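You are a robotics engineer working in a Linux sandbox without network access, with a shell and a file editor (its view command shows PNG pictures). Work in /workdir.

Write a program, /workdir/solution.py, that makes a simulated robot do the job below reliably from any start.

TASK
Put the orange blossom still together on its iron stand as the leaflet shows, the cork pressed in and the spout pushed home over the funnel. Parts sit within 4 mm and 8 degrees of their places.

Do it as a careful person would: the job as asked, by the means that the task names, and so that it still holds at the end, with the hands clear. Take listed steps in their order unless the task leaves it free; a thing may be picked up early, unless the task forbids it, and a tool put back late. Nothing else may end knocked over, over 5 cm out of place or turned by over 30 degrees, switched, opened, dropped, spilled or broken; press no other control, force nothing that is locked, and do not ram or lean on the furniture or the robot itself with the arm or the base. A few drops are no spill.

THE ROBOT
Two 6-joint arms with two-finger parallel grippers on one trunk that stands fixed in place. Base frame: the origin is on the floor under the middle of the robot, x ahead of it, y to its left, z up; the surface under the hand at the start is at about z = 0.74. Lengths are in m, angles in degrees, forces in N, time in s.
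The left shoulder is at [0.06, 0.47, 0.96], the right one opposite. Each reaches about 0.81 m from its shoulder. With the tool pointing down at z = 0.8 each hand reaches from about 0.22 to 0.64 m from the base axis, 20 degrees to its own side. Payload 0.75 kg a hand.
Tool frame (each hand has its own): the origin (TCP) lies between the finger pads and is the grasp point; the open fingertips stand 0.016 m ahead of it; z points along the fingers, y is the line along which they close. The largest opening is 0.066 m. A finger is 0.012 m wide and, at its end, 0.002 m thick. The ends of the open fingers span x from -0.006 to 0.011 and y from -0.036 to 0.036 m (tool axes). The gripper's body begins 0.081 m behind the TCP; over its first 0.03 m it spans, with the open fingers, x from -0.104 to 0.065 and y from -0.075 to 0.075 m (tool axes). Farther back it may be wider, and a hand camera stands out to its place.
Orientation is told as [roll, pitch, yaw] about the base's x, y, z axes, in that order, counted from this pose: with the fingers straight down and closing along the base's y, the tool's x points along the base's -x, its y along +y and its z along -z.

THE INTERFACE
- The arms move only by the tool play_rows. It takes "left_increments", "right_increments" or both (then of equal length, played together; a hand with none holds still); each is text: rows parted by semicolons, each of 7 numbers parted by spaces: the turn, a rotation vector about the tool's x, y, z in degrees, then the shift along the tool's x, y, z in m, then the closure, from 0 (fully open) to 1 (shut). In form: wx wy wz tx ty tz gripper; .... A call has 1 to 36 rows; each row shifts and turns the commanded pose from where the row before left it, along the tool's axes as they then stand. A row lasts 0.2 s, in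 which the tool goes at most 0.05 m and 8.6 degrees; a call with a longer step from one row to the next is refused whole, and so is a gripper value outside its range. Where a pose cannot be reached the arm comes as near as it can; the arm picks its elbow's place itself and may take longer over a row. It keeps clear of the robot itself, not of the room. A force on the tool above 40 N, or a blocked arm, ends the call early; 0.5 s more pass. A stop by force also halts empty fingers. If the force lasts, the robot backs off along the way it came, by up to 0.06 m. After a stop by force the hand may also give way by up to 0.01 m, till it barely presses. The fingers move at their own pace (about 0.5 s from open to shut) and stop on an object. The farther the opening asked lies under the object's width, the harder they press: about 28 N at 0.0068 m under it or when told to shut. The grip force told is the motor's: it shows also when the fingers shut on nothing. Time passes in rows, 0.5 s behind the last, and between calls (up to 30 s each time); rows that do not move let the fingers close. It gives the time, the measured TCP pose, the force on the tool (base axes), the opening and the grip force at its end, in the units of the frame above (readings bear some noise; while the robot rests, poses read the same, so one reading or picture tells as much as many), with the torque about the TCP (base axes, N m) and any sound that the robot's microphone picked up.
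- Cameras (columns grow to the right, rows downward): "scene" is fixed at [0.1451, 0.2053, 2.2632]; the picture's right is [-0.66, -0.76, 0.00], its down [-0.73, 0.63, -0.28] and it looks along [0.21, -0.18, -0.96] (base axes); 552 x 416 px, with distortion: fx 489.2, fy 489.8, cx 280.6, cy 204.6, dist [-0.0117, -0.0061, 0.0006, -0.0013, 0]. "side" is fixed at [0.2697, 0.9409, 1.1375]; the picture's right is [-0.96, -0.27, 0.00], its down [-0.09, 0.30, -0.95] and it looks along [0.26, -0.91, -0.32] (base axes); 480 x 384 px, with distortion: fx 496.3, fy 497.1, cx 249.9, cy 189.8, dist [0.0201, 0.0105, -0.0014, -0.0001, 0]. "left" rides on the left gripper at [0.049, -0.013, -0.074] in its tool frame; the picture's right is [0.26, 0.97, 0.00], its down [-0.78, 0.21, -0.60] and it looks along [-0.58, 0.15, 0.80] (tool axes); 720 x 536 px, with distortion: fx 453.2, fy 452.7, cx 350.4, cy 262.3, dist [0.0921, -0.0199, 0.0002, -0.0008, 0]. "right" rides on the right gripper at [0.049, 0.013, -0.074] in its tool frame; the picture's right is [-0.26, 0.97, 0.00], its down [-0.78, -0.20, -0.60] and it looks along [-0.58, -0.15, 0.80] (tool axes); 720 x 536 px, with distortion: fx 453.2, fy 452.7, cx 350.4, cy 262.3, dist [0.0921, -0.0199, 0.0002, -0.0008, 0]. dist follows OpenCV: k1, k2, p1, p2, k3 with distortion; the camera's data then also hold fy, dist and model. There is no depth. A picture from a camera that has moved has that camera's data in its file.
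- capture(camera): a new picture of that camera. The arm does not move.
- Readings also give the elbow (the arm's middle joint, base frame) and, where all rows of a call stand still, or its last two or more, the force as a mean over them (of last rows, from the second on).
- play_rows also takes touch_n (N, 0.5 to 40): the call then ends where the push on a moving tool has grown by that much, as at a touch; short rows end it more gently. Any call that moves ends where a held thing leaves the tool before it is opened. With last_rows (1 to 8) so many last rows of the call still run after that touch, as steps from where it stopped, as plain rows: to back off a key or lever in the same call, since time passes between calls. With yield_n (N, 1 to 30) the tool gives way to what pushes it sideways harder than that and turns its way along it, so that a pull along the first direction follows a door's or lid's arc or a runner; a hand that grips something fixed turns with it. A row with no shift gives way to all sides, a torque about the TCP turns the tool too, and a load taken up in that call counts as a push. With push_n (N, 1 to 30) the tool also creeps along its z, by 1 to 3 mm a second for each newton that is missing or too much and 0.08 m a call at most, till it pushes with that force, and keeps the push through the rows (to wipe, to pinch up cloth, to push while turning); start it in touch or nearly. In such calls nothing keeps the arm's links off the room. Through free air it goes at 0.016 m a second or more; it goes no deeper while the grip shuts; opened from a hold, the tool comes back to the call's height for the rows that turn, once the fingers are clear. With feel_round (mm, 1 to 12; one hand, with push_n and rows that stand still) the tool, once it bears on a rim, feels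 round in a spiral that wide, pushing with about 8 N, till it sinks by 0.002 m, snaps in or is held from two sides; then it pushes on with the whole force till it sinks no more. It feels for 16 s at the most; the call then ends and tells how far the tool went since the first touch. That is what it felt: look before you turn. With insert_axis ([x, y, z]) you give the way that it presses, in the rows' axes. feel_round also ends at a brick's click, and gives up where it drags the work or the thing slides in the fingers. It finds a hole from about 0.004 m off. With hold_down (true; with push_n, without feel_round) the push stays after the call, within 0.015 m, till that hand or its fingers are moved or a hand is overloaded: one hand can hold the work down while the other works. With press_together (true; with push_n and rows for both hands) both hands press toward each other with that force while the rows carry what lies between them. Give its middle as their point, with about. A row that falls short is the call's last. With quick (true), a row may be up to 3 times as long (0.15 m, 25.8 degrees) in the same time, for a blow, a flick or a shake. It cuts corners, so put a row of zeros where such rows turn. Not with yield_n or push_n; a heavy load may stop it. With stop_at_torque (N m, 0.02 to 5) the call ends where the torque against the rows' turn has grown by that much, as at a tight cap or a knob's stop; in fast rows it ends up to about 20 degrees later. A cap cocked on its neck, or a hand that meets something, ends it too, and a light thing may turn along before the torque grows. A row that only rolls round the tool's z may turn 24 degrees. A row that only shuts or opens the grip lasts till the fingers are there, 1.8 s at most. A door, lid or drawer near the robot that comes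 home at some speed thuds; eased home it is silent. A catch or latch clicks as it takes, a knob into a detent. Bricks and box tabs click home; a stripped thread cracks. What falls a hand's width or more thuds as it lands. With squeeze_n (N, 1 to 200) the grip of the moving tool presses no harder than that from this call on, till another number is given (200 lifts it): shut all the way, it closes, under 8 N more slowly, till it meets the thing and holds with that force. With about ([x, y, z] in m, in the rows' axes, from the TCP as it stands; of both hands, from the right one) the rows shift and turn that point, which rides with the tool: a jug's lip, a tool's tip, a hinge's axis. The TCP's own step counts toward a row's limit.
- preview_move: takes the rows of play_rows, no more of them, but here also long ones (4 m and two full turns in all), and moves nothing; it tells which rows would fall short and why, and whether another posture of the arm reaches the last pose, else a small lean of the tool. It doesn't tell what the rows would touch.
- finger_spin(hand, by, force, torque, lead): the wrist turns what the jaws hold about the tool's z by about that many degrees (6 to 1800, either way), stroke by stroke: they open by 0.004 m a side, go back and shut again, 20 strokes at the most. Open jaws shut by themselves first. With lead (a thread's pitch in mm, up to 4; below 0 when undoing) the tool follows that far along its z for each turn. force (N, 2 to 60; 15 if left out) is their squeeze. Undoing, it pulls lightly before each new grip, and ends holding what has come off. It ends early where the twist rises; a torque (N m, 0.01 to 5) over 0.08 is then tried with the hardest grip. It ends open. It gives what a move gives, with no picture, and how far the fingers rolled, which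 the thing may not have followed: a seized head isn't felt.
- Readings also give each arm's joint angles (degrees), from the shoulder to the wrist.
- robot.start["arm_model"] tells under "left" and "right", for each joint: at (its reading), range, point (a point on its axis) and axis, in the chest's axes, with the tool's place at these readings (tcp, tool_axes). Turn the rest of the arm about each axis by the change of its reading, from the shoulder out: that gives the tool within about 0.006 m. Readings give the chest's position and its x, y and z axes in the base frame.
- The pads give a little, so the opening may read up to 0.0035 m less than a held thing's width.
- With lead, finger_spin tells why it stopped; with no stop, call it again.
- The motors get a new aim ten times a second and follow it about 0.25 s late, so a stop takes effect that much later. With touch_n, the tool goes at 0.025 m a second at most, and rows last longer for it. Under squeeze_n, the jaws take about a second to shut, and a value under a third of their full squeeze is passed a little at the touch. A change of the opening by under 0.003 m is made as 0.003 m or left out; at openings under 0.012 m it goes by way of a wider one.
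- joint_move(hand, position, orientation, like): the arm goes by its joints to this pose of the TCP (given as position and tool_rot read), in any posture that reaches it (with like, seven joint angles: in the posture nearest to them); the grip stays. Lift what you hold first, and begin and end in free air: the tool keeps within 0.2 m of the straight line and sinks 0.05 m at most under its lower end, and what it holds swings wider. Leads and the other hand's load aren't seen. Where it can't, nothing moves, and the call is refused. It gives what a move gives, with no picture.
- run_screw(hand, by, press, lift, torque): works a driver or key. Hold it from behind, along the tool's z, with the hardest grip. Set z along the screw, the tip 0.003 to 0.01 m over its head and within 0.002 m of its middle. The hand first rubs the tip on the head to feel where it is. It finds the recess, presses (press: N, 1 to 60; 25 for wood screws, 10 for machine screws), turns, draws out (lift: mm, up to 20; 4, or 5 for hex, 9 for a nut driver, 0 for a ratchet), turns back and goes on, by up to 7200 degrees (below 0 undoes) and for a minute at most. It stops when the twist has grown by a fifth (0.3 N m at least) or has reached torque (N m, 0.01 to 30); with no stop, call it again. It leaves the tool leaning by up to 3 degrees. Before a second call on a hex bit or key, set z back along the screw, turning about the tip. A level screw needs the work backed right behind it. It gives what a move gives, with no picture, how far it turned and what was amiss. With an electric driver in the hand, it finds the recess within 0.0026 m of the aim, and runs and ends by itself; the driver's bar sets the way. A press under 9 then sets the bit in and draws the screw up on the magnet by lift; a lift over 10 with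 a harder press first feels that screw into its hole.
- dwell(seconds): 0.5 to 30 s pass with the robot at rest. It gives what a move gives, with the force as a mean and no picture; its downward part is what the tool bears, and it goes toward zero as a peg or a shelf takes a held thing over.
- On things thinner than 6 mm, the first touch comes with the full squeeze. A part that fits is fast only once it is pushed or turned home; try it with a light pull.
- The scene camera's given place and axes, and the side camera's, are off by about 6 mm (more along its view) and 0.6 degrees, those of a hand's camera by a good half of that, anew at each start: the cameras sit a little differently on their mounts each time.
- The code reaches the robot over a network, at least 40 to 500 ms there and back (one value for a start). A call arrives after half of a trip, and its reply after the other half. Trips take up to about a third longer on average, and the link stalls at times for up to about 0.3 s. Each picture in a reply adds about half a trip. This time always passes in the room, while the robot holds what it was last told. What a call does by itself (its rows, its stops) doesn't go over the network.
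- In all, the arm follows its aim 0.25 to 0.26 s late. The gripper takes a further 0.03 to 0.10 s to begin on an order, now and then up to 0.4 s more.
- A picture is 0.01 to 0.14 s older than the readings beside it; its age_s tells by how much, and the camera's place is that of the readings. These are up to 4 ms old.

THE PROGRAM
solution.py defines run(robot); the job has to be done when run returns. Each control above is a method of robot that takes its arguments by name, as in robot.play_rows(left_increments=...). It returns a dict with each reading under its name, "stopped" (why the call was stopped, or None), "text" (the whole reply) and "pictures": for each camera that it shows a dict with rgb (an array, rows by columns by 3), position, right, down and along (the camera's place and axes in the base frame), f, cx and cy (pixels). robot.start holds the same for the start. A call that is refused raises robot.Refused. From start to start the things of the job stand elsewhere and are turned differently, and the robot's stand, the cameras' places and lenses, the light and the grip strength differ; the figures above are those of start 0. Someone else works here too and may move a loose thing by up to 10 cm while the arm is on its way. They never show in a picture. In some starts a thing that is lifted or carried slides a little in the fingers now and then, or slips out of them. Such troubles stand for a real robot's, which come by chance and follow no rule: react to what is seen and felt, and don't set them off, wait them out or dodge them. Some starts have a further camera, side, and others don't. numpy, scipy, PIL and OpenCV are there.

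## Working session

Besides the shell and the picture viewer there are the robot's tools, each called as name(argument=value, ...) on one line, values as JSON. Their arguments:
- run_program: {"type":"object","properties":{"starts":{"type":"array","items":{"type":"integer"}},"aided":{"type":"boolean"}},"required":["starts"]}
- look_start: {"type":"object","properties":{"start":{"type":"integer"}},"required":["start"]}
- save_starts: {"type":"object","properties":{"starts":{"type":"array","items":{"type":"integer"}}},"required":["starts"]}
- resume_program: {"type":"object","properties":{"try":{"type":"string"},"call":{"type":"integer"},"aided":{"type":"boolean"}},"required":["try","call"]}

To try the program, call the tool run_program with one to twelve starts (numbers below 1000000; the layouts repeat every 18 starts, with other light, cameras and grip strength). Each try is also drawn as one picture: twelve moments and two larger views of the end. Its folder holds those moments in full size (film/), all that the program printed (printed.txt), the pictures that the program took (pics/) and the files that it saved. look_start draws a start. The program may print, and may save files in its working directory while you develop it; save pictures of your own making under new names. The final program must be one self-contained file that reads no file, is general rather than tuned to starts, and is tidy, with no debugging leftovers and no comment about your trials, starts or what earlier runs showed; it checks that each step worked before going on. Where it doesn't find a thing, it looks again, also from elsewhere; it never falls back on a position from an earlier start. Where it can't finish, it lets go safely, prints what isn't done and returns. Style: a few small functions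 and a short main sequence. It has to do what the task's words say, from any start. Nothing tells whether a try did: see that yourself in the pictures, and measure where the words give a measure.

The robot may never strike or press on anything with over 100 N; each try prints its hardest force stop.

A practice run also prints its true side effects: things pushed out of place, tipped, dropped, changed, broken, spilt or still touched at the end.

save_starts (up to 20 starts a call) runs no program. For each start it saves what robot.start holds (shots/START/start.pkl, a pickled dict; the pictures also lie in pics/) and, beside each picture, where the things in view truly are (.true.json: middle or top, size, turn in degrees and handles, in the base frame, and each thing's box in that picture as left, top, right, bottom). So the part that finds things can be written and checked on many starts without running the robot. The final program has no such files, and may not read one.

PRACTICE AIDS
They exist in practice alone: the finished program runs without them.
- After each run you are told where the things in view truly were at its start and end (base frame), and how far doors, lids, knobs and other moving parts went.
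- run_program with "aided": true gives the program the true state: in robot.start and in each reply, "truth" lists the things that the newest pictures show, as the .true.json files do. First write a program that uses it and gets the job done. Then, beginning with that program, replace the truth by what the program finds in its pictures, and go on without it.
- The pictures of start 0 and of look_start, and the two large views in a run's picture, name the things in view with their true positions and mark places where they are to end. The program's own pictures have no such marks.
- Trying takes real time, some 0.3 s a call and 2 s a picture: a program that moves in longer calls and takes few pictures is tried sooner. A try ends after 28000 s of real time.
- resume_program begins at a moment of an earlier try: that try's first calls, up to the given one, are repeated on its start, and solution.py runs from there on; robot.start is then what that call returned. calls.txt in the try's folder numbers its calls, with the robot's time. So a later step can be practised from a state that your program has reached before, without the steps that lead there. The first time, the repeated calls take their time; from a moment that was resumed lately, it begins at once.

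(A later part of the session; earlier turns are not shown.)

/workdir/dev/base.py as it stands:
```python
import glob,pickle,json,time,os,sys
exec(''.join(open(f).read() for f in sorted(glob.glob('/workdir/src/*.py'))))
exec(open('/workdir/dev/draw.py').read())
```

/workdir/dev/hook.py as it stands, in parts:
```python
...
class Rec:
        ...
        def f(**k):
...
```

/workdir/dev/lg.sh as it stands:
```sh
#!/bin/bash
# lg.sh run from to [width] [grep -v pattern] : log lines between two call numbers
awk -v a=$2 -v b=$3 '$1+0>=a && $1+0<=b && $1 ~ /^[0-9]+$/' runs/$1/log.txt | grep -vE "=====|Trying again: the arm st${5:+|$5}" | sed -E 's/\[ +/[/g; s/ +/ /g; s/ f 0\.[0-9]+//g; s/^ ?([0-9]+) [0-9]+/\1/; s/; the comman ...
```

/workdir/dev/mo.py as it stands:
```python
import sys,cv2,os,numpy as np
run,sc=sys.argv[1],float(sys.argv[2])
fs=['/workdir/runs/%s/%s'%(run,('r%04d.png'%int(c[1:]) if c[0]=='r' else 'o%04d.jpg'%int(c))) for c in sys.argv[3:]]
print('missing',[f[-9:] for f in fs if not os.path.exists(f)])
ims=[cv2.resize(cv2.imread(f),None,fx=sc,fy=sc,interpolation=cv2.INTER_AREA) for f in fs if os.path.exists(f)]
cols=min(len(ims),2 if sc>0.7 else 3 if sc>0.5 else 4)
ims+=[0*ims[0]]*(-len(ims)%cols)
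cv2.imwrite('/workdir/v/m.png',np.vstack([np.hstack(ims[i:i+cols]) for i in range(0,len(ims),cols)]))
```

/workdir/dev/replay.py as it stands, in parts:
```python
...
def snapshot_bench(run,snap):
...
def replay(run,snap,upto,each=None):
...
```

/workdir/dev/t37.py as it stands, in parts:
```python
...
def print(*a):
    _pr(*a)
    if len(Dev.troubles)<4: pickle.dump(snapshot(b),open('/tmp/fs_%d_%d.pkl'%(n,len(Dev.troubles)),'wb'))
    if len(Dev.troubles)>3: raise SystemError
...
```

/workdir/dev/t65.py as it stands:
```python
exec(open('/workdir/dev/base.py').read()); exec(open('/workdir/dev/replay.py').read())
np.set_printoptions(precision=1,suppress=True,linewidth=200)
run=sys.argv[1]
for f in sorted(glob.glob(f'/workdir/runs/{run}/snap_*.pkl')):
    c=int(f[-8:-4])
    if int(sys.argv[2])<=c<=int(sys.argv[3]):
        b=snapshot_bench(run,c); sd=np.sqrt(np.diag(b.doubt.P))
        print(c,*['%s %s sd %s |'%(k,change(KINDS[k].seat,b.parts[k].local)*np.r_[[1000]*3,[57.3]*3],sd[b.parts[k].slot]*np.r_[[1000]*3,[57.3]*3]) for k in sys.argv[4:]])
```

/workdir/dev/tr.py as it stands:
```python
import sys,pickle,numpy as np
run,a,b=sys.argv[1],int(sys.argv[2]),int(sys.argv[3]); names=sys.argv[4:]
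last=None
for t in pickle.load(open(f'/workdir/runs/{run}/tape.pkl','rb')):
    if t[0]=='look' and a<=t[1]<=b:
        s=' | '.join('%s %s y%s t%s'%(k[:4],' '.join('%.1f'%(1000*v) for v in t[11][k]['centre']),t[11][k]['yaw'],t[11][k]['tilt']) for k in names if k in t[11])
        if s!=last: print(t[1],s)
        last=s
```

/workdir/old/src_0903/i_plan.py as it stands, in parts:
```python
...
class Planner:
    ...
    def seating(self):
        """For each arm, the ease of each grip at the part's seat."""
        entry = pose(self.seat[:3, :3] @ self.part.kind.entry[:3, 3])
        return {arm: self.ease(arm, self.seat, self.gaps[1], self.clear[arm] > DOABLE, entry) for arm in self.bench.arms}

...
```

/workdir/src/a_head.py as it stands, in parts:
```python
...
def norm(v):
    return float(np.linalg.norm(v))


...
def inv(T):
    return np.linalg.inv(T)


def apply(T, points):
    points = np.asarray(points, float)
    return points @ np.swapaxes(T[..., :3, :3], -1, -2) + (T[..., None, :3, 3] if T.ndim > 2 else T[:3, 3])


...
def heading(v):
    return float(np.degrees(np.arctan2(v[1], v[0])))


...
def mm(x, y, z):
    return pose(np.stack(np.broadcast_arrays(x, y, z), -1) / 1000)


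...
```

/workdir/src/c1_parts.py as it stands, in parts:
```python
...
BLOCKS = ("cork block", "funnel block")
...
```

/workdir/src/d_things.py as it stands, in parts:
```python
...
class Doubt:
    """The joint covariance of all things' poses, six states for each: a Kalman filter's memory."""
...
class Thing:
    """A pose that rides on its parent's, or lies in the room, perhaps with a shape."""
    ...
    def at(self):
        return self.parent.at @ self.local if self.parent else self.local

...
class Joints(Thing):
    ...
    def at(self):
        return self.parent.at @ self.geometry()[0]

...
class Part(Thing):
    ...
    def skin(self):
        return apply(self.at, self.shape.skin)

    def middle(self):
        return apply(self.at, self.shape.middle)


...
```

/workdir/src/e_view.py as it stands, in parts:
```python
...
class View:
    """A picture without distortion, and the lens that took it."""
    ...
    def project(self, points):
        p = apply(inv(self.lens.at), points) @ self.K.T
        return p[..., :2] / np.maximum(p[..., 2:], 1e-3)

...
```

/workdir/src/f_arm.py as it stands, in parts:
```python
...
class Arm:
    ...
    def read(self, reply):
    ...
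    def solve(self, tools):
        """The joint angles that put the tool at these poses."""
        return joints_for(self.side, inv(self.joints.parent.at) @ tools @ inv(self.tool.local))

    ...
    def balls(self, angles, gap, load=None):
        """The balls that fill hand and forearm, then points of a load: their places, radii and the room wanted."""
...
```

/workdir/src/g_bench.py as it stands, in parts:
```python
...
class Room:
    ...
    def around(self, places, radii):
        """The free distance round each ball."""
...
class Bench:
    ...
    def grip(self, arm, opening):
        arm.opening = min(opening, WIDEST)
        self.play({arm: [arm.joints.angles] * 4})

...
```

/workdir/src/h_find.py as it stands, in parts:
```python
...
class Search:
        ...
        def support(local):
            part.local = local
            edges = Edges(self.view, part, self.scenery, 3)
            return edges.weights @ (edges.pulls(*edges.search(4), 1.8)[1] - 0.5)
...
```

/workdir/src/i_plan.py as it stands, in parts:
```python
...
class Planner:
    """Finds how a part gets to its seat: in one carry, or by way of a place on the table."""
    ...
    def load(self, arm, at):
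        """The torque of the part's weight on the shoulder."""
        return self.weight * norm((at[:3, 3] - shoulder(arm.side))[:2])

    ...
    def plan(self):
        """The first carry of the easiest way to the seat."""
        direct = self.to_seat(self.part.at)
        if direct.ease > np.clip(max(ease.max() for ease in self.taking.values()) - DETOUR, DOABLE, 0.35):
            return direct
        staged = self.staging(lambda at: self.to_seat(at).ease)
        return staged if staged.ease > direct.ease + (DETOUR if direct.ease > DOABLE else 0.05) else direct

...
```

```bash
cd /workdir && grep -n "LEG sieve" runs/023_start38/log.txt; python3 dev/t65.py 023_start38 230 335 boiler pan 2>/dev/null; dev/lg.sh 023_start38 252 275 170 "look l" | sed -E 's/sag \[[^]]*\] //'
```

```text
25: 21   84 LEG sieve left ease 0.82 to [ 356.  165.] tilt 0 az 101 -> tilt 0 az 90
327:265  668 LEG sieve left ease 0.50 to pan tilt 30 az -180 -> tilt 29 az -49
247 boiler [-1.7 -0.7 -0.7 -0.5  0.3 -0. ] sd [0.3 0.3 0.4 0.2 0.2 0. ] | pan [  -0.    47.2  -22.  -155.7  -56.7   -7.4] sd [0.4 0.3 0.4 0.2 0.2 0. ] |
257 boiler [-1.7 -0.7 -0.7 -0.5  0.4 -0. ] sd [0.3 0.3 0.4 0.2 0.2 0. ] | pan [  -0.    47.3  -22.  -155.7  -56.7   -7.4] sd [0.4 0.4 0.4 0.2 0.2 0. ] |
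262 boiler [-3.   0.3  0.   0.   0.   0. ] sd [1.2 1.2 0.4 0.2 0.2 0. ] | pan [1.2 0.1 0.  0.  0.  0. ] sd [1.2 1.2 0.4 0.2 0.2 0. ] |
265 boiler [-3.   0.3  0.   0.   0.   0. ] sd [1.2 1.2 0.4 0.2 0.2 0. ] | pan [1.2 0.1 0.  0.  0.  0. ] sd [1.2 1.2 0.4 0.2 0.2 0. ] |
274 boiler [-3.   0.3  0.   0.   0.   0. ] sd [1.2 1.2 0.4 0.2 0.2 0. ] | pan [1.2 0.1 0.  0.  0.  0. ] sd [1.2 1.2 0.4 0.2 0.2 0. ] |
295 boiler [-3.   0.  -0.1 -0.2  0.1 -0. ] sd [1.  1.  0.5 0.2 0.2 0. ] | pan [ 1.2 -0.1 -0.1 -0.2  0.1 -0. ] sd [1.  1.  0.5 0.2 0.2 0. ] |
306 boiler [-3.  -0.2 -0.1 -0.3  0.1  0. ] sd [1.  1.  0.5 0.2 0.2 0. ] | pan [ 1.2 -0.4 -0.1 -0.3  0.1 -0. ] sd [1.  1.  0.5 0.2 0.2 0. ] |
308 boiler [-3.  -0.2 -0.1 -0.3  0.1  0. ] sd [1.  1.  0.5 0.2 0.2 0. ] | pan [ 1.2 -0.4 -0.1 -0.3  0.1 -0. ] sd [1.  1.  0.5 0.2 0.2 0. ] |
312 boiler [-3.2 -0.5  0.1 -0.1  0.   0. ] sd [1.  1.  0.5 0.2 0.2 0. ] | pan [ 1.1 -0.6  0.1 -0.3  0.1 -0. ] sd [1.  1.  0.5 0.2 0.2 0. ] |
314 boiler [-3.2 -0.5  0.1 -0.1  0.   0. ] sd [1.  1.  0.5 0.2 0.2 0. ] | pan [ 1.1 -0.6  0.1 -0.3  0.1 -0. ] sd [1.  1.  0.5 0.2 0.2 0. ] |
318 boiler [-3.2 -0.5  0.  -0.1  0.   0. ] sd [1.  1.1 0.6 0.2 0.2 0. ] | pan [-0.3 -3.1  0.9  0.6 -0.5  0. ] sd [1.1 1.1 0.6 0.3 0.3 2. ] |
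320 boiler [-3.2 -0.5  0.  -0.1  0.   0. ] sd [1.  1.1 0.6 0.2 0.2 0. ] | pan [-0.3 -3.1  0.9  0.6 -0.5  0. ] sd [1.1 1.1 0.6 0.3 0.3 2. ] |
326 boiler [-3.2 -0.5  0.  -0.1  0.   0. ] sd [1.  1.1 0.6 0.2 0.2 0. ] | pan [-1.1 -6.   1.9  1.9 -0.8  0. ] sd [1.1 1.2 0.6 0.3 0.3 2.8] |
328 boiler [-3.2 -0.5  0.  -0.1  0.   0. ] sd [1.  1.1 0.6 0.2 0.2 0. ] | pan [-1.1 -6.   1.9  1.9 -0.8  0. ] sd [1.1 1.2 0.6 0.3 0.3 2.8] |
331 boiler [-3.1 -0.5 -0.  -0.1  0.   0. ] sd [1.  1.1 0.6 0.3 0.3 0. ] | pan [ 0.6 -3.4 -0.1 -0.3  0.5 -0.1] sd [1.1 1.2 0.7 0.3 0.3 3.5] |
333 boiler [-3.1 -0.5 -0.  -0.1  0.   0. ] sd [1.  1.1 0.6 0.3 0.3 0. ] | pan [ 0.6 -3.4 -0.1 -0.3  0.5 -0.1] sd [1.1 1.2 0.7 0.3 0.3 3.5] |
252 go l 1 at [495 55 894] miss [0.9 -0.6 6.4] 0.3d F [-9.8 7.9 -3.1] gap 6.9
253 go l 2 at [495 56 891] miss [1. -0.2 2. ] 0.5d F [7.8 -4.8 11. ] gap 6.7
254 go l 1 at [495 56 891] miss [1. -0.2 2.8] 0.5d F [3.1 -1.7 8.1] gap 6.7
255 go l 1 at [494 56 891] miss [0. 0.4 3.1] 0.1d F [-5.8 5.2 1.8] gap 6.7
256 look r pan 0.73 ring 0.88 boile 0.62 | err [8.3 1.5 -0.6] tilt 0.5/0.0 rel [0.6 0. 0.5] off [-0.6 1.7 1. ] pad [-0.6 -0.4 -0.3 -2.6 0.1 0.4]
257 offset 1.0 0.5 turned 0.3
259 grip l gap 40.7 force 0.1
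260 go l 7 at [499 71 957] miss [4.2 1.2 2.3] 0.7d F [1.3 -1.2 -2.1] gap 40.7
261 look r pan 0.75 ring 0.88 boile 0.61 | err [8.9 1.7 -0.1] tilt 0.1/0.0 rel [1.8 0.3 0.7] off [-0. 1.3 0.2]
262 SITS pan True 1.2 0.2 0.7
262 STEP fit sieve
263 go r 24 at [314 -466 1106] miss [-5.9 3.8 5.9] 2.2d F [4.5 0.2 2.6] gap 65.7
264 go l 15 at [437 248 911] miss [-6.4 4.7 1.7] 0.3d F [1. -0.3 2.4] gap 65.7
265 LEG sieve left ease 0.50 to pan tilt 30 az -180 -> tilt 29 az -49
266 go l 8 at [385 160 819] miss [2. -6. 1.4] 0.7d F [-4.9 3.6 1.6] gap 49.7
268 go l 3 at [370 167 794] miss [-1.1 1.9 -1.5] 0.3d F [1.3 -1. 1.8] gap 49.7
270 go l 3 at [362 166 781] miss [-1. -0.1 0.1] 0.4d F [0.2 -0.3 1.6] gap 49.7
271 go l 2 at [360 166 774] miss [0.4 0.1 0.2] 0.3d F [1. -1.2 2.8] gap 49.7
272 grip l gap 20.6 force 32.8
273 go l 6 at [357 167 801] miss [-2.5 1.7 -3. ] 0.9d F [3.1 -1.8 -4.1] gap 20.6
```

```bash
cd /workdir && dev/lg.sh 023_start38 420 460 150 "look r|go l" | cut -c1-150
```

```text
421 go r 41 at [440 9 1063] miss [-1.2 2.2 2.5] 0.8d sag [-0.6 -1.8 0.9 1. -0.9 -1. ] F [-2.8 -3.9 -4.4] gap 4.1
423 look l coole 0.72 pan 0.71 ring 0.71 lid 0.80 | err [7.7 3.5 -0.1] tilt 3.1/3.0 yaw 85.6/82.0 rel [-0. 1.2 -0.5] off [-4.9 -5.3 62.4] pad [-0.3 1.
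424 offset 62.3 7.7 turned 7.2
425 go r 6 at [442 7 1023] miss [1.3 -2.3 -9.6] 1.1d sag [-0.5 -2.2 -0. 0.9 -0.6 -1.2] F [8.9 10.1 -2.5] gap 4.1
427 look l coole 0.73 pan 0.66 ring 0.70 | err [7.2 2.1 0.3] tilt 0.8/1.0 yaw 90.3/89.0 rel [-1.2 0.3 -0.2] off [-1.2 -5.4 26.7] pad [-0.6 0. 2.7 -5.1
428 offset 26.7 5.9 turned 2.5
429 go r 2 at [440 8 1021] miss [0.1 -1.1 -1.3] 0.2d sag [-0.4 -2.1 -0.7 0.7 -0.1 -1.1] F [5.9 7. -1.6] gap 4.1
430 look l coole 0.78 pan 0.68 ring 0.70 | err [7.7 2.7 0.4] tilt 0.7/0.0 yaw 91.8/91.0 rel [-0.9 0.3 -0.5] off [0.2 -1.4 22.4] pad [-1.5 -0.1 3.2 -4.
431 offset 22.4 1.1 turned 1.0
432 go r 3 at [441 8 1018] miss [0.7 0.1 3. ] 0.4d sag [-0.4 -2.1 -0.4 0.7 -0.2 -0.8] F [5.7 7.2 -3.3] gap 4.1
433 go r 3 at [439 9 1012] miss [0.3 -0.2 0.4] 0.4d sag [-0.4 -2.1 -0.6 0.9 -0. -0.9] F [6.2 6.4 -2.5] gap 4.1
434 go r 2 at [438 10 1008] miss [-0.6 0.6 1.5] 0.2d sag [-0.5 -2. -0.5 1. -0. -1.3] F [2.3 3.8 -2. ] gap 4.1
435 go r 3 at [439 8 1005] miss [0.6 -0.6 2.8] 0.3d sag [-0.4 -2. -0.1 1. -0.5 -1. ] F [-4.5 -6.4 -6.7] gap 4.1
436 go r 3 at [440 9 998] miss [1.2 0.4 2. ] 0.6d sag [-0.4 -1.8 -0.2 0.9 -0. -0.8] F [1.9 1.6 3.2] gap 4.1
437 go r 1 at [440 9 998] miss [0.9 -0.1 1.9] 0.6d sag [-0.3 -1.6 -0.2 0.6 0.4 -0.8] F [0.2 -0.3 4.8] gap 4.1
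438 go r 1 at [439 8 998] miss [0.3 -1.1 2.1] 0.1d sag [-0.2 -1.4 -0.2 0.6 0.2 -0.8] F [-5.2 -5.9 -4.2] gap 4.1
439 look l coole 0.80 pan 0.70 | err [7.3 2.9 0.3] tilt 0.3/0.0 yaw 92.5/92.0 rel [-1.3 0.3 -0.5] off [-1.2 -0.5 0.4] pad [-1.7 -0.2 3.2 -4.7 -2.4 7.1
440 offset 0.3 1.2 turned 0.2
442 grip r gap 30.9 force 0.0
443 go r 9 at [428 -15 1048] miss [1.4 -1.6 -5.8] 1.2d sag [-0.3 -0.3 -0.2 0.8 0.9 -0.3] F [6.3 8.5 2.2] gap 30.9
444 look l coole 0.79 pan 0.70 | err [7.3 2. 0.8] tilt 0.4/0.0 yaw 92.3/92.0 rel [-1.5 -0.5 0.3] off [-1.4 -0.4 0.1]
445 SITS cooler True 1.3 0.1 0.8
445 STEP fit cork
447 go r 17 at [413 -220 880] miss [-0.2 -3. 3.4] 0.6d sag [0.1 -0.1 0. 0.5 -0.2 0. ] F [-0.4 1.6 2.2] gap 65.9
448 LEG cork right ease 0.45 to cooler tilt 53 az 100 -> tilt 128 az 72
449 go r 16 at [403 -212 788] miss [1.7 1.3 -2.5] 0.7d sag [-0.1 -0.4 0.1 -0.1 0.5 0.1] F [-4.5 -1.5 3.7] gap 50.0
451 go r 3 at [398 -191 777] miss [1.8 1.2 1.5] 0.6d sag [-0. -0.6 0.6 0.3 -0.2 -0.2] F [-3.8 -1.7 4.2] gap 50.0
453 go r 3 at [399 -181 772] miss [5.4 -0.9 6.1] 1.9d sag [0.5 0. 0.7 -0.3 -0.5 -1.4] F [3.6 -3.6 15.3] gap 50.0
454 go r 4 at [398 -175 770] miss [4.6 -1.3 9.6] 0.8d sag [0.9 1.4 0.5 0. -0.5 -2.3] F [-4.6 -11.7 25.3] gap 50.3
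455 go r 3 at [399 -172 770] miss [6. 1.9 9.5] 1.3d sag [1. 2.5 0.6 -0.4 -0.8 -2.7] F [-8.5 -14.4 36. ] gap 50.7
456 go r 3 at [399 -170 771] miss [5.6 3.6 9.8] 1.3d sag [1. 3.5 0.8 -0.9 -1. -3. ] F [2.2 -5.9 36.4] gap 49.6
457 STOP stopped in row 1 (right hand): the force on the tool passed its limit at 43 N (the readings are from after the stop)
459 grip r gap 19.5 force 0.1
460 go r 11 at [394 -208 814] miss [0.5 -2.5 4.6] 0.1d sag [0.3 0.3 -0.1 0. -0.5 -0.3] F [4.3 1.2 -4.8] gap 19.5
```

```bash
cd /workdir && dev/lg.sh 023_start38 276 312 150 "look l" | sed -E 's/sag \[[^]]*\] //'; cat > dev/t66.py <<'E'
import pickle,glob,sys
for run in sorted(glob.glob('/workdir/runs/'+sys.argv[1])):
    out=[]
    for k in('cork block','funnel block'):
        s=''.join('.' if pickle.load(open(f,'rb'))['lost'][k] else '#' for f in sorted(glob.glob(run+'/snap_*.pkl'))[::3]); out.append(s[:40])
    print(run[-2:],*out)
E
python3 dev/t66.py '023_*'; python3 dev/mo.py 023_start38 0.62 447 450 452 448 458 462
```

```text
276 go l 49 at [502 -7 981] miss [1.3 0.5 0.8] 0.3d F [0.6 -1.3 1.6] gap 20.6
277 go r 14 at [449 -117 970] miss [3.3 1.1 -15.6] 1.3d F [-4.7 -3.3 0.1] gap 65.7
278 look r pan 0.77 sieve 0.71 ring 0.85 | err [8.4 1.5 0.7] tilt 1.7/1.0 rel [-0. -0.7 0.4] off [5. 0.3 96.4] pad [-0.2 0.3 -0.6 0. 0.1 -0. ]
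279 offset 96.1 4.4 turned 1.4
280 go l 4 at [499 -6 953] miss [-0.1 0.5 -5.3] 0.6d F [8.4 -9.4 -0.1] gap 20.6
281 go r 30 at [377 -16 971] miss [-0.1 -1.5 -3.4] 1.4d F [-0.2 1.9 2.7] gap 65.7
282 look r pan 0.71 sieve 0.74 | err [8.1 1.9 0.7] tilt 0.4/0.0 rel [-0.3 -0. 0.4] off [-0.3 1. 72.4] pad [-0.2 0.2 -0.8 -0. 0.1 -0.1]
283 offset 71.9 1.2 turned 0.1
284 go l 2 at [499 -6 948] miss [-0.3 0.9 1.1] 0.4d F [2.6 -2.1 0.5] gap 20.6
285 look r pan 0.70 sieve 0.77 | err [7.7 1.8 1.4] tilt 0.4/0.0 rel [-0.8 0.2 0.8] off [-0.8 1.2 64.8] pad [-0.3 0. -0.7 0.2 0.2 -0.4]
286 offset 64.2 1.8 turned 0.1
287 go l 1 at [500 -9 952] miss [0.5 -0.9 6.3] 0.9d F [-7. 7.5 -3.1] gap 20.6
288 look r pan 0.70 sieve 0.75 | err [8.1 1.9 1.1] tilt 0.6/1.0 rel [-0.5 0. 0.5] off [1.5 -2. 69.5] pad [-0.7 0.2 -0.8 -0. 0.1 -0.4]
289 offset 69.1 2.4 turned 0.8
290 go l 3 at [497 -7 941] miss [-1.8 -0. -4.6] 0.8d F [-3.8 3.3 -0.9] gap 20.6
291 look r pan 0.75 sieve 0.82 | err [7.6 1.4 1. ] tilt 0.8/1.0 rel [-0.8 -0.5 0.5] off [-1.8 0.5 57.5] pad [-0.7 0.2 -0.9 -0.1 -0.1 -0.3]
292 offset 57.2 2.0 turned 0.7
293 go l 2 at [500 -8 943] miss [1. -0.7 -2.5] 0.5d F [-0.6 1. -3.6] gap 20.6
294 look r pan 0.70 sieve 0.77 | err [8.3 1.7 1.1] tilt 0.3/0.0 rel [-0.2 0. 0.5] off [0.8 -1. 60.5] pad [-0.7 0.1 -1.3 0.1 0.3 -0.4]
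295 offset 60.8 1.3 turned 0.2
296 go l 3 at [498 -6 937] miss [-0.9 1.2 -0.3] 0.5d F [7.3 -8.9 -0.7] gap 20.6
297 go l 3 at [498 -7 930] miss [-0.7 -0.4 -0.5] 0.2d F [4.9 -6.2 -0.8] gap 20.6
298 go l 4 at [499 -6 922] miss [0.4 0.7 2. ] 0.3d F [-2.8 3.2 -0.8] gap 20.6
299 go l 4 at [499 -7 914] miss [0.6 -0.7 1.6] 0.4d F [1.2 -1.1 0.8] gap 20.6
300 go l 4 at [499 -7 905] miss [0.3 -0.7 0.7] 0.3d F [1.5 -1.1 1.2] gap 20.6
301 go l 4 at [499 -7 895] miss [0.2 -0.2 -0.1] 0.2d F [0.5 -0.2 1.3] gap 20.6
302 go l 4 at [498 -7 884] miss [-0.4 -0.2 -0.5] 0.5d F [-2.6 4. 1.6] gap 20.6
303 go l 2 at [500 -8 884] miss [1.4 -1.8 3.3] 0.9d F [3.5 -3.6 10.8] gap 20.6
304 go l 2 at [500 -8 884] miss [1.1 -1.5 3.4] 0.9d F [4.2 -4.4 7. ] gap 20.6
305 look r pan 0.71 | err [4.6 2.4 -2. ] tilt 1.0/0.0 rel [-4.2 0.9 -2.3] off [-2.2 0.9 -2.3] pad [-0.5 0.2 -0.7 0.1 0.2 -0.3]
306 offset -0.7 4.1 turned 0.7
308 go l 2 at [493 -5 882] miss [-1.4 1.6 -5.4] 0.8d F [0.2 -0.6 -3.8] gap 20.6
309 go l 2 at [496 -7 884] miss [-2.1 -1.1 2.7] 0.7d F [-2.5 1.9 0.2] gap 20.6
310 go l 2 at [497 -8 884] miss [-1.1 -2.1 3.1] 0.5d F [-9.8 7.2 1.2] gap 20.6
311 look r pan 0.58 | err [2.4 2.3 -2.1] tilt 0.7/1.0 rel [-5.9 1.1 -1.5] off [-2.9 0. -0.5] pad [-0.9 0.3 0.1 0.7 1.7 -0.7]
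312 offset 1.0 3.1 turned 1.1
36 ####################################### #######################################
37 ################################## ##################################
38 ################################# ########################..#######
39 ############# #############
40 ######################################## ########################################
41 #### ####
42 ################### ###################
43 ################################ ################################
44 ############################### ###############################
45 ################# #################
46 ######################## ########################
47 ############################ ############################
missing ['o0447.jpg', 'o0458.jpg']
```

View /workdir/v/m.png

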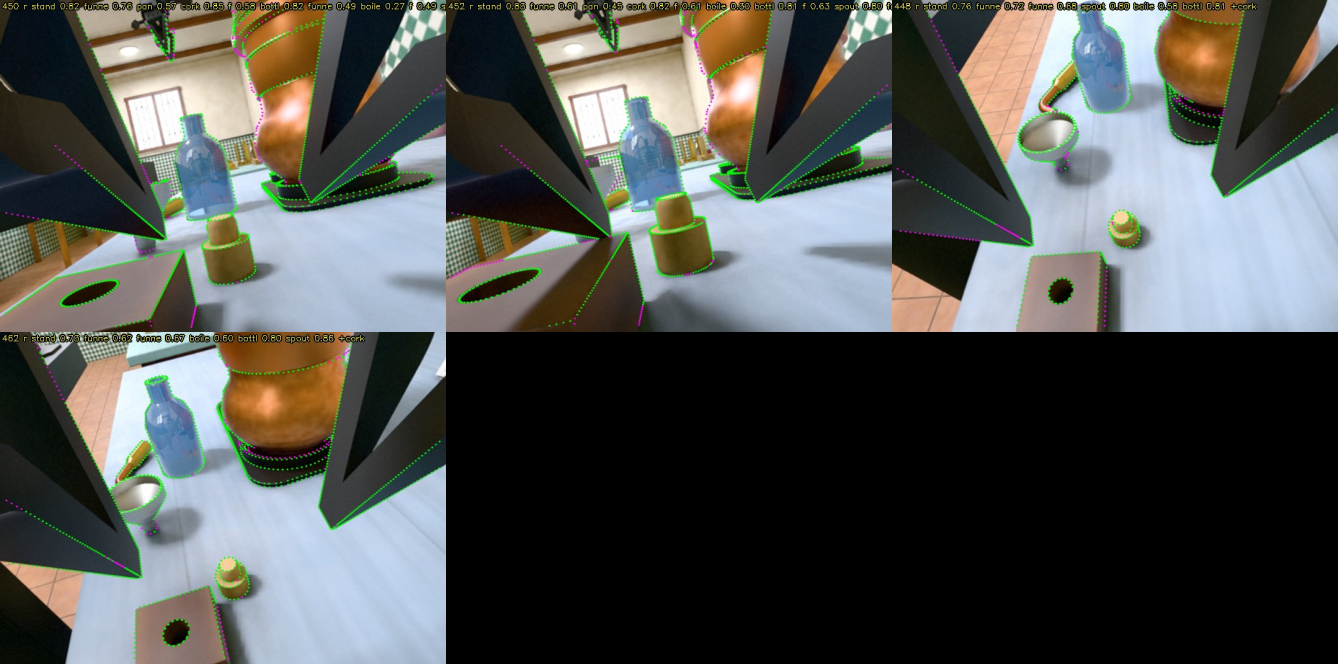

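```bash
cd /workdir && cat > dev/t67.py <<'E'
exec(open('/workdir/dev/base.py').read()); exec(open('/workdir/dev/replay.py').read())
np.set_printoptions(precision=1,suppress=True,linewidth=200)
b=snapshot_bench('023_start38',448); b.berth=b.parts['stand'].at; p=b.parts['cork']
leg=Planner(b,p).plan(); arm=leg.arm; print(leg.ease)
for back in (0,10,20,30,50):
    T=p.at@leg.grip@mm(0,0,-back); places,radii,wanted=arm.balls(arm.solve(T),0.05)
    for k in BLOCKS:
        q=apply(inv(b.parts[k].at),places); h=(0.022,0.022,0.009) if k=='cork block' else (0.025,0.025,0.011)
        d=abs(q-(0,0,h[2]))-h; sd=np.linalg.norm(np.maximum(d,0),axis=1)+np.minimum(d.max(1),0)-radii; i=sd.argmin()
        d2=cKDTree(b.parts[k].skin()).query(places)[0]-radii
        print(back,k,'ball',i,'true %.1f'%(1000*sd[i]),'skin %.1f'%(1000*d2.min()),end=' | ')
    print(T[:3,3]*1000)
print(b.parts['funnel block'].middle()*1000,heading(b.parts['funnel block'].at[:3,0]))
E
python3 dev/t67.py; python3 dev/tr.py 023_start38 440 470 "funnel block" cork;  dev/lg.sh 023_start38 448 452 230 "go "
```

```text
0.45215147020845
0 cork block ball 77 true 20.0 skin 20.3 | 0 funnel block ball 13 true -5.0 skin 4.2 | [ 393.8 -173.8  760.6]
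10 cork block ball 77 true 23.0 skin 23.0 | 10 funnel block ball 12 true -3.8 skin 1.2 | [ 395.2 -181.7  766.6]
20 cork block ball 77 true 26.8 skin 26.8 | 20 funnel block ball 19 true -1.9 skin 3.7 | [ 396.6 -189.6  772.6]
30 cork block ball 77 true 31.2 skin 31.2 | 30 funnel block ball 9 true 0.3 skin 4.5 | [ 398.  -197.4  778.6]
50 cork block ball 24 true 40.2 skin 40.2 | 50 funnel block ball 9 true 12.3 skin 12.6 | [ 400.8 -213.2  790.7]
[ 352.9 -214.9  750.6] 0.10576320301879481
440 funn 345.0 -215.0 751.0 y-90.0 t0 | cork 385.0 -168.0 753.0 y-41.0 t180
452 funn 345.0 -216.0 751.0 y-91.0 t0 | cork 385.0 -168.0 753.0 y-41.0 t180
462 funn 343.0 -211.0 751.0 y-89.0 t0 | cork 383.0 -178.0 753.0 y-29.0 t180
448 look r stand 0.76 funne 0.72 funne 0.68 spout 0.80 boile 0.58 bottl 0.81 +cork | err [7.5 1. 0.1] tilt 178.9/180.0
448 LEG cork right ease 0.45 to cooler tilt 53 az 100 -> tilt 128 az 72
450 look r stand 0.82 funne 0.76 pan 0.57 cork 0.85 bottl 0.82 funne 0.49 boile 0.27 spout 0.80 | err [7.4 1.1 0.2] tilt 179.5/180.0
452 look r stand 0.83 funne 0.61 pan 0.45 cork 0.82 boile 0.30 bottl 0.81 spout 0.80 funne 0.61 | err [7.4 1.3 0.2] tilt 179.7/180.0
```

```bash
cd /workdir && dev/lg.sh 023_start38 295 333 150 "go |offset" | cut -c1-150; python3 dev/tr.py 023_start38 290 345 pan sieve | cut -c1-100; python3 dev/mo.py 023_start38 0.62 295 305 306 r306 312 318
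```

```text
295 look l sieve 0.75 pan 0.83 | err [7.6 1.7 -0.3] tilt 0.2/0.0 rel [-0.8 0.1 -0.2] off [1.2 -0.9 60.8] pad [-0.5 0.1 -0.8 0.1 0.2 -0.3]
305 look r pan 0.71 | err [4.6 2.4 -2. ] tilt 1.0/0.0 rel [-4.2 0.9 -2.3] off [-2.2 0.9 -2.3] pad [-0.5 0.2 -0.7 0.1 0.2 -0.3]
306 look l pan 0.68 sieve 0.60 | err [3. 1.8 -0.8] tilt 0.7/0.0 rel [-5.9 -0.1 -0.7] off [-3.9 -0.1 -0.7] pad [-0.9 0.3 0.1 0.7 1.6 -0.7]
311 look r pan 0.58 | err [2.4 2.3 -2.1] tilt 0.7/1.0 rel [-5.9 1.1 -1.5] off [-2.9 0. -0.5] pad [-0.9 0.3 0.1 0.7 1.7 -0.7]
312 look l pan 0.73 sieve 0.59 | err [1.1 3.1 -0.7] tilt 1.1/1.0 rel [-7.4 1.9 0. ] off [-4.4 0.9 1. ] pad [-0.8 0.2 -0.5 0.4 3.2 -0.6]
317 look r pan 0.66 | err [1.1 2.4 -2. ] tilt 0.4/0.0 rel [-7.6 0.9 -1.1] off [-5.5 0.8 -0.1] pad [-0.8 0.2 -0.5 0.4 3.2 -0.6]
318 look l pan 0.72 sieve 0.56 | err [0.9 3.1 -1.2] tilt 1.0/0.0 rel [-7.7 1.6 -0.1] off [-5.6 1.5 0.9] pad [-0.5 0.2 -1.1 0.3 4.3 -0.6]
325 look r pan 0.67 | err [1.9 3.4 -0.9] tilt 1.5/3.0 rel [-6.4 1.8 0.2] off [-5.2 0.8 -0.8] pad [-0.5 0.2 -1.1 0.3 4.3 -0.6]
326 look l pan 0.72 sieve 0.69 | err [5.2 -0.5 -2.7] tilt 5.1/3.0 rel [-3.2 -2.2 -1.6] off [-2. -3.2 -2.6] pad [-1.1 0.2 -0.2 -0.4 5.6 -0.1]
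330 look r pan 0.66 | err [4.7 -0.8 -4.1] tilt 2.3/3.0 rel [-4.7 -2.8 -3.1] off [-1.7 -2.8 -0.1] pad [-1.1 0.2 -0.2 -0.4 5.6 -0.1]
331 look l pan 0.69 sieve 0.60 | err [4.9 -0.9 -4. ] tilt 2.7/3.0 rel [-4.2 -3. -2.8] off [-1.2 -3. 0.2] pad [-0.8 0.3 -0.4 0.8 4.1 -0.5]
291 pan 491.0 -10.0 869.0 y-170.0 t0 | siev 490.0 -9.0 921.0 y59.0 t1
294 pan 491.0 -10.0 869.0 y-170.0 t0 | siev 492.0 -11.0 924.0 y60.0 t0
295 pan 491.0 -10.0 869.0 y-170.0 t0 | siev 493.0 -11.0 925.0 y60.0 t0
305 pan 491.0 -10.0 869.0 y-170.0 t0 | siev 493.0 -10.0 864.0 y59.0 t0
311 pan 493.0 -10.0 870.0 y-170.0 t0 | siev 496.0 -11.0 866.0 y60.0 t1
317 pan 496.0 -12.0 871.0 y-170.0 t1 | siev 498.0 -12.0 867.0 y60.0 t0
318 pan 496.0 -12.0 871.0 y-170.0 t2 | siev 498.0 -12.0 867.0 y60.0 t0
325 pan 500.0 -13.0 872.0 y-169.0 t3 | siev 501.0 -14.0 866.0 y60.0 t3
330 pan 495.0 -11.0 870.0 y-170.0 t0 | siev 498.0 -11.0 868.0 y60.0 t3
338 pan 495.0 -11.0 869.0 y-170.0 t0 | siev 496.0 -10.0 864.0 y61.0 t0
missing []
```

View /workdir/v/m.png

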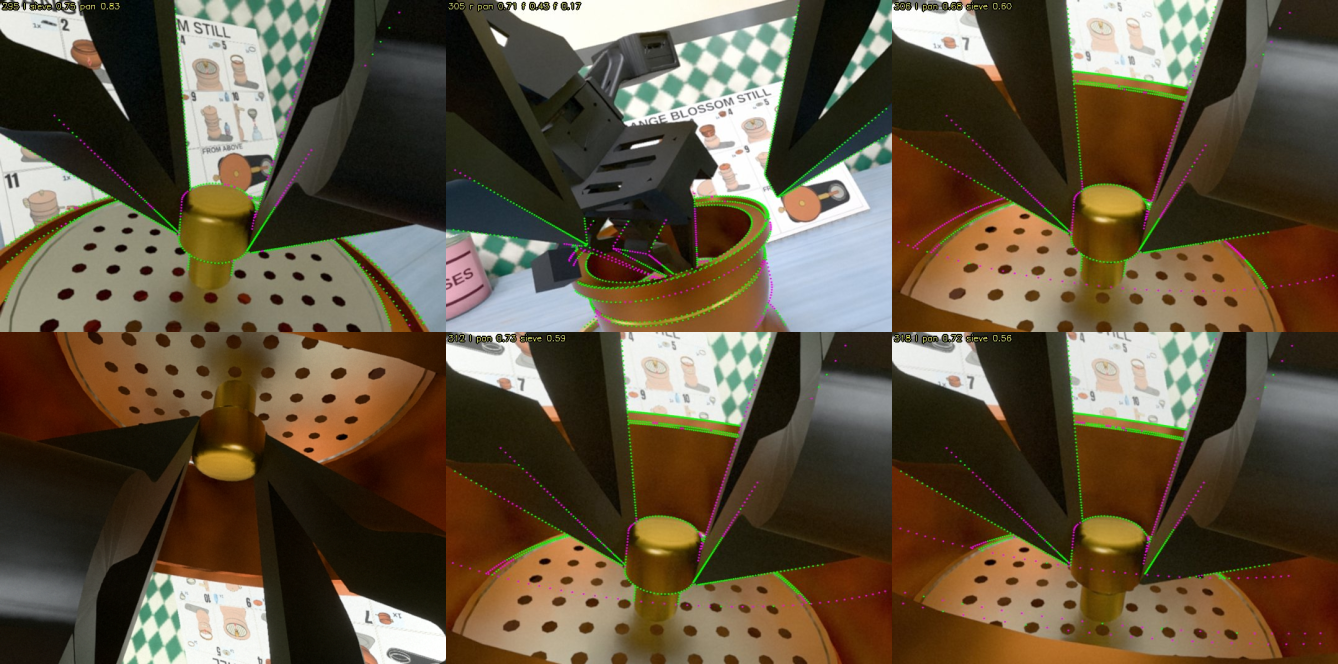

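```bash
cd /workdir && grep -h "LEG sieve.*pan" runs/023_*/log.txt runs/018_*/log.txt | cut -c10-100; cat > dev/t68.py <<'E'
exec(open('/workdir/dev/base.py').read()); exec(open('/workdir/dev/replay.py').read())
np.set_printoptions(precision=2,suppress=True,linewidth=200)
b=snapshot_bench('023_start38',265); b.berth=b.parts['stand'].at; p=b.parts['sieve']
pl=Planner(b,p)
for arm in b.arms:
    e=pl.seating[arm].reshape(36,-1); print(arm.name,'tilt x spin',e.max(0).reshape(-1,2).T.tolist().__repr__()[:0],e.max(0).reshape(-1,2).T, 'take',pl.taking[arm].reshape(36,-1).max(0).reshape(-1,2).T)
leg=pl.plan(); arm=leg.arm; T=pl.support.at@leg.local@leg.grip
places,radii,wanted=arm.balls(arm.solve(T),0.021); f=pl.room.around(places,radii); i=np.argsort(f/wanted)[:5]; print(i,f[i]*1000,wanted[i])
E
python3 dev/t68.py; python3 - <<'E'
import cv2
im=cv2.imread('/workdir/runs/023_start38/r0305.png'); im2=cv2.imread('/workdir/runs/023_start38/r0325.png');im3=cv2.imread('/workdir/runs/023_start38/r0282.png')
import numpy as np
g=lambda i:np.uint8(255*(i/255)**0.6)
cv2.imwrite('/workdir/v/m.png',np.hstack([g(i) for i in (im3,im2)]))
E
```

```text
LEG sieve left ease 0.83 to pan tilt 25 az 90 -> tilt 25 az -55
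LEG sieve left ease 0.50 to pan tilt 30 az 90 -> tilt 30 az -46
LEG sieve left ease 0.50 to pan tilt 30 az -180 -> tilt 29 az -49
LEG sieve left ease 0.99 to pan tilt 20 az -140 -> tilt 21 az -52
LEG sieve left ease 0.82 to pan tilt 25 az 90 -> tilt 25 az -58
LEG sieve left ease 0.50 to pan tilt 30 az 89 -> tilt 30 az -53
LEG sieve left ease 0.80 to pan tilt 25 az 90 -> tilt 25 az -46
LEG sieve left ease 0.82 to pan tilt 25 az 90 -> tilt 25 az -51
LEG sieve left ease 1.00 to pan tilt 20 az 85 -> tilt 21 az -38
LEG sieve left ease 0.84 to pan tilt 25 az 93 -> tilt 25 az -31
LEG sieve left ease 0.84 to pan tilt 25 az 87 -> tilt 25 az -31
LEG sieve left ease 0.51 to pan tilt 30 az 91 -> tilt 30 az -46
left tilt x spin  [[-0.64 -0.64  0.08  0.08  0.5   0.16]
 [-0.64 -0.64 -0.54  0.48  0.19 -0.1 ]] take [[1. 1. 1. 1. 1. 1.]
 [1. 1. 1. 1. 1. 1.]]
right tilt x spin  [[-0.64 -0.64  0.07  0.82  0.5   0.16]
 [-0.64 -0.64  0.25  0.48  0.18 -0.09]] take [[-0.64 -0.64 -0.64 -0.64 -0.28  0.17]
 [-0.64 -0.64 -0.64 -0.64 -0.12  0.16]]
[51 24 77 52 25] [ 6.66  6.66 14.98 11.4  11.45] [0.01 0.01 0.02 0.01 0.01]
```

View /workdir/v/m.png

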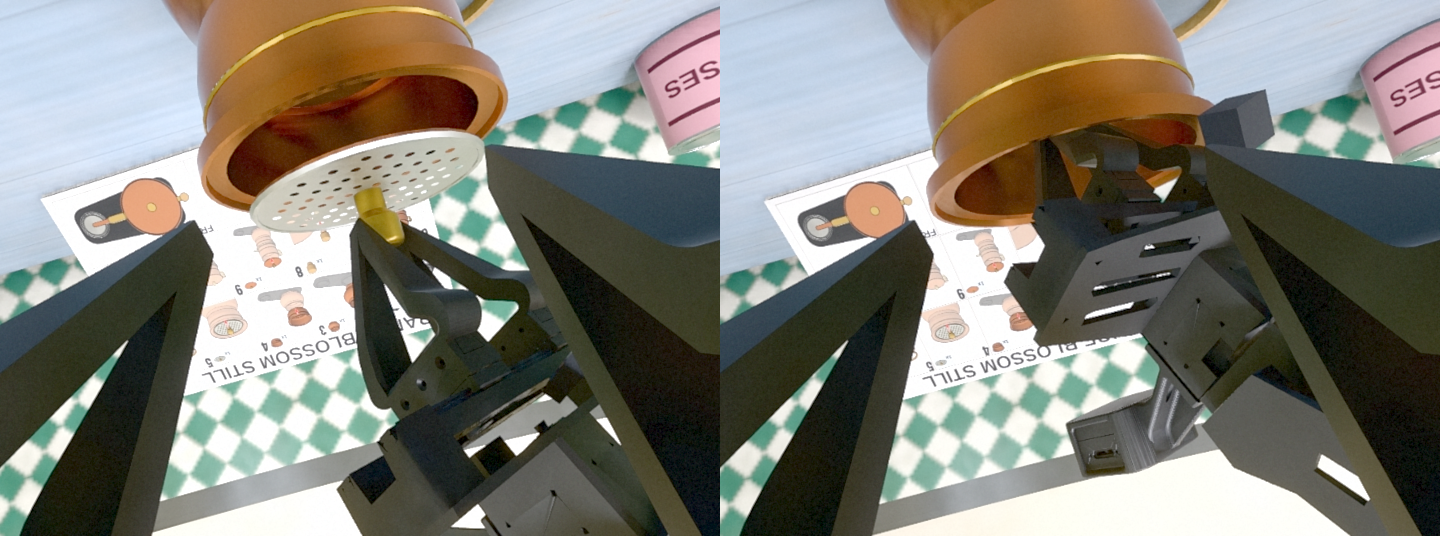

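```bash
cd /workdir && cat > dev/balls.py <<'E'
exec(open('/workdir/dev/base.py').read())
ims=[]
for a in sys.argv[1:]:
    run,call=a.split(':'); call=int(call)
    t=[t for t in pickle.load(open(f'/workdir/runs/{run}/tape.pkl','rb')) if t[0]=='look' and t[1]==call][0]
    pic=dict(t[7],rgb=cv2.imread(f'/workdir/runs/{run}/r{call:04d}.png')[:,:,::-1])
    v=View(pic,Thing(Doubt(),local=t[3])); im=np.ascontiguousarray(np.uint8(255*(np.clip(v.rgb[:,:,::-1],0,255)/255)**0.6))
    for x in t[6][:13]:
        p=v.project(x[:3]); r=x[3]*v.K[0,0]/apply(inv(t[3]),x[:3])[2]
        if r>0: cv2.circle(im,tuple(map(int,p)),int(r),(0,255,0),1)
    ims.append(im[::-1,::-1])
cv2.imwrite('/workdir/v/m.png',np.hstack(ims))
E
python3 dev/balls.py 023_start38:305 023_start38:325
```

```text
(no output)
```

View /workdir/v/m.png

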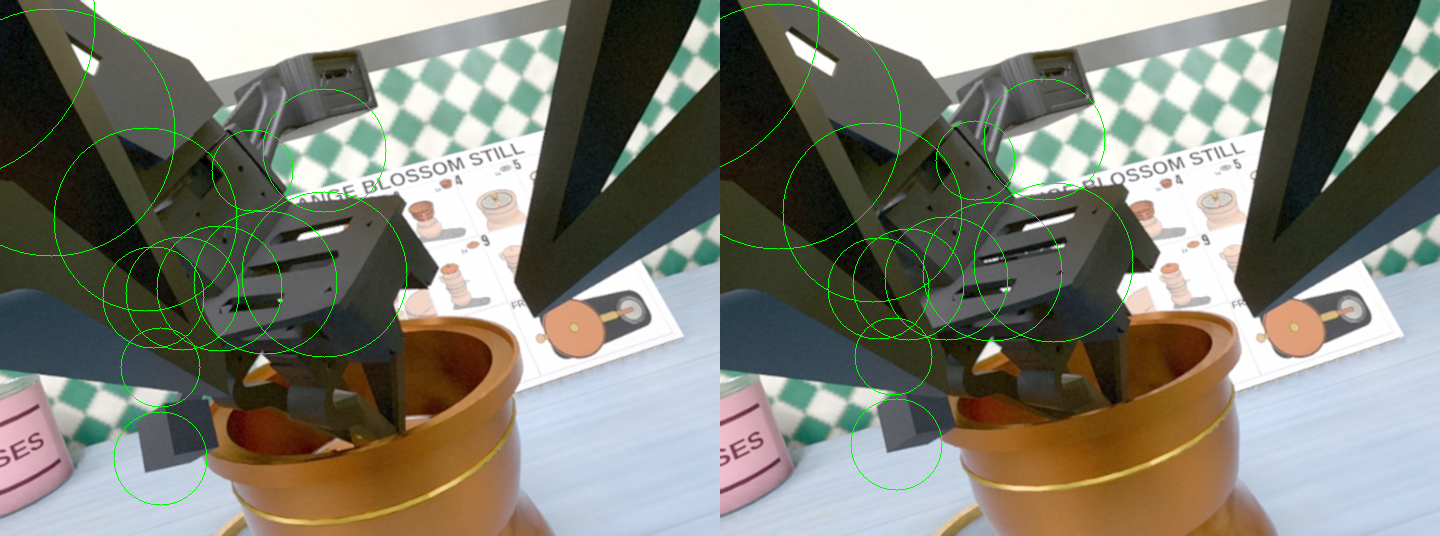

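```bash
cd /workdir && dev/lg.sh 023_start36 664 690 200 | sed -E 's/sag \[[^]]*\] //'; python3 - <<'E'
import pickle
for t in pickle.load(open('/workdir/runs/023_start36/tape.pkl','rb')):
    if t[0]=='reply' and t[1] in(682,683): print({k:v for k,v in t[4].items() if 'reach' in k or k=='right_joint angles'})
    if t[0]=='play' and t[1] in(679,680,681,682,683) : print(t[1],t[2],t[3].round(1),t[4].round(1))
E
grep -h "LEG lid" runs/023_*/log.txt | cut -c10-100
```

```text
664 SOUND heard snap
664 go r 2 at [482 -103 1009] miss [-0.1 -0.9 2.7] 0.3d F [-1.3 -4.2 12.9] gap 4.6
666 go r 6 at [480 -103 1050] miss [-1.3 0.5 0.4] 0.5d F [-8.8 -6.2 -4.5] gap 4.7
666 STEP fit lid
667 go r 19 at [385 -518 951] miss [-11.2 7.7 9.1] 2.7d F [3.1 0.1 -1.9] gap 66.0
668 look r +lid | err [-2.3 -3.1 0. ] tilt 0.1/0.0
668 LEG lid right ease 1.00 to cooler tilt 40 az 90 -> tilt 40 az 17
669 go r 31 at [443 -643 825] miss [-1.2 -6.9 -7. ] 4.2d F [-4.6 4.3 1.4] gap 49.0
670 look r lid 0.83 pan 0.68 coole 0.81 stand 0.86 funne 0.80 boile 0.80 cork 0.86 bottl 0.85 cork 0.69 | err [-1.9 -4.6 0.1] tilt 0.1/0.0
671 go r 3 at [443 -620 809] miss [-1.9 0.6 -2.1] 0.5d F [1.7 -3.3 0.4] gap 49.0
672 look r lid 0.82 coole 0.81 pan 0.72 stand 0.86 funne 0.78 boile 0.79 cork 0.84 bottl 0.84 cork 0.81 | err [-1.8 -5.5 0.1] tilt 0.1/0.0
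673 go r 3 at [447 -613 801] miss [2.1 -1.1 1.6] 0.5d F [-0.3 -0.9 2.7] gap 49.0
674 go r 3 at [446 -606 793] miss [0.8 0.1 -0.1] 0.2d F [1.3 -1.3 2.2] gap 49.0
675 grip r gap 20.9 force 32.1
676 go r 6 at [441 -602 820] miss [-4.6 3.5 -2.7] 1.1d F [0.5 -1.2 -6. ] gap 20.9
677 look r lid 0.75 pan 0.71 coole 0.81 stand 0.83 boile 0.77 cork 0.77 | err [-1.8 -5.4 -0.1] tilt 0.9/1.0 pad [0.1 -0.1 -0.3 0. 0.4 0.1]
679 go r 56 at [485 3 1074] miss [1.2 10.1 -20.2] 4.6d F [4. 5.8 4. ] gap 20.9
680 go l 13 at [423 112 1069] miss [-0.8 -1.2 -11.8] 2.0d F [-4.7 4.6 -2.2] gap 66.0
681 look l lid 0.78 coole 0.78 | err [5.8 -2.8 0.8] tilt 4.1/4.0 rel [0.4 -0.6 -0.6] off [4.7 15.2 28.9] pad [0.5 0.4 -2.2 -0.1 1.8 0.2]
682 look r lid 0.56 | err [6.1 -3.7 0.4] tilt 4.3/4.0 rel [0.8 -1.6 -1.1] off [5.3 14.2 28.4] pad [0.5 -0. -1.6 0.8 0.9 1.3]
682 offset 28.5 13.5 turned 4.1
684 Trying again: a pose is out of the right arm's reach.
685 Trying again: a pose is out of the right arm's reach.
686 Trying again: a pose is out of the right arm's reach.
687 Trying again: a pose is out of the right arm's reach.
688 Trying again: a pose is out of the right arm's reach.
689 Trying again: a pose is out of the right arm's reach.
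690 Trying again: a pose is out of the right arm's reach.
679 right [ 56.   41.1  30.2 -25.9  77.7  35.8] [ 57.4  47.7  20.7 -28.8  82.7  35.2]
680 left [ 35.9   7.3  90.7  31.4  51.2 -43.9] [ 35.9   6.7  91.1  29.9  51.4 -43.8]
{}
{'right_joint angles': [57.3, 57.1, 0.0, 1.9, -28.4, 90.5, 30.7], 'right hand out of reach, approached as far as the arm can': 'row 1 (row 1: joint 3 at its end (1 is at the shoulder); short by 0.021 m and 5.0 degrees)'}
LEG lid right ease 1.00 to cooler tilt 40 az 90 -> tilt 40 az 17
LEG lid right ease 1.00 to cooler tilt 40 az 90 -> tilt 40 az 22
LEG lid right ease 1.00 to cooler tilt 40 az 90 -> tilt 40 az 12
LEG lid right ease 1.00 to cooler tilt 40 az 90 -> tilt 40 az 27
LEG lid right ease 1.00 to cooler tilt 40 az 90 -> tilt 40 az 26
LEG lid right ease 1.00 to cooler tilt 40 az 90 -> tilt 40 az 30
```

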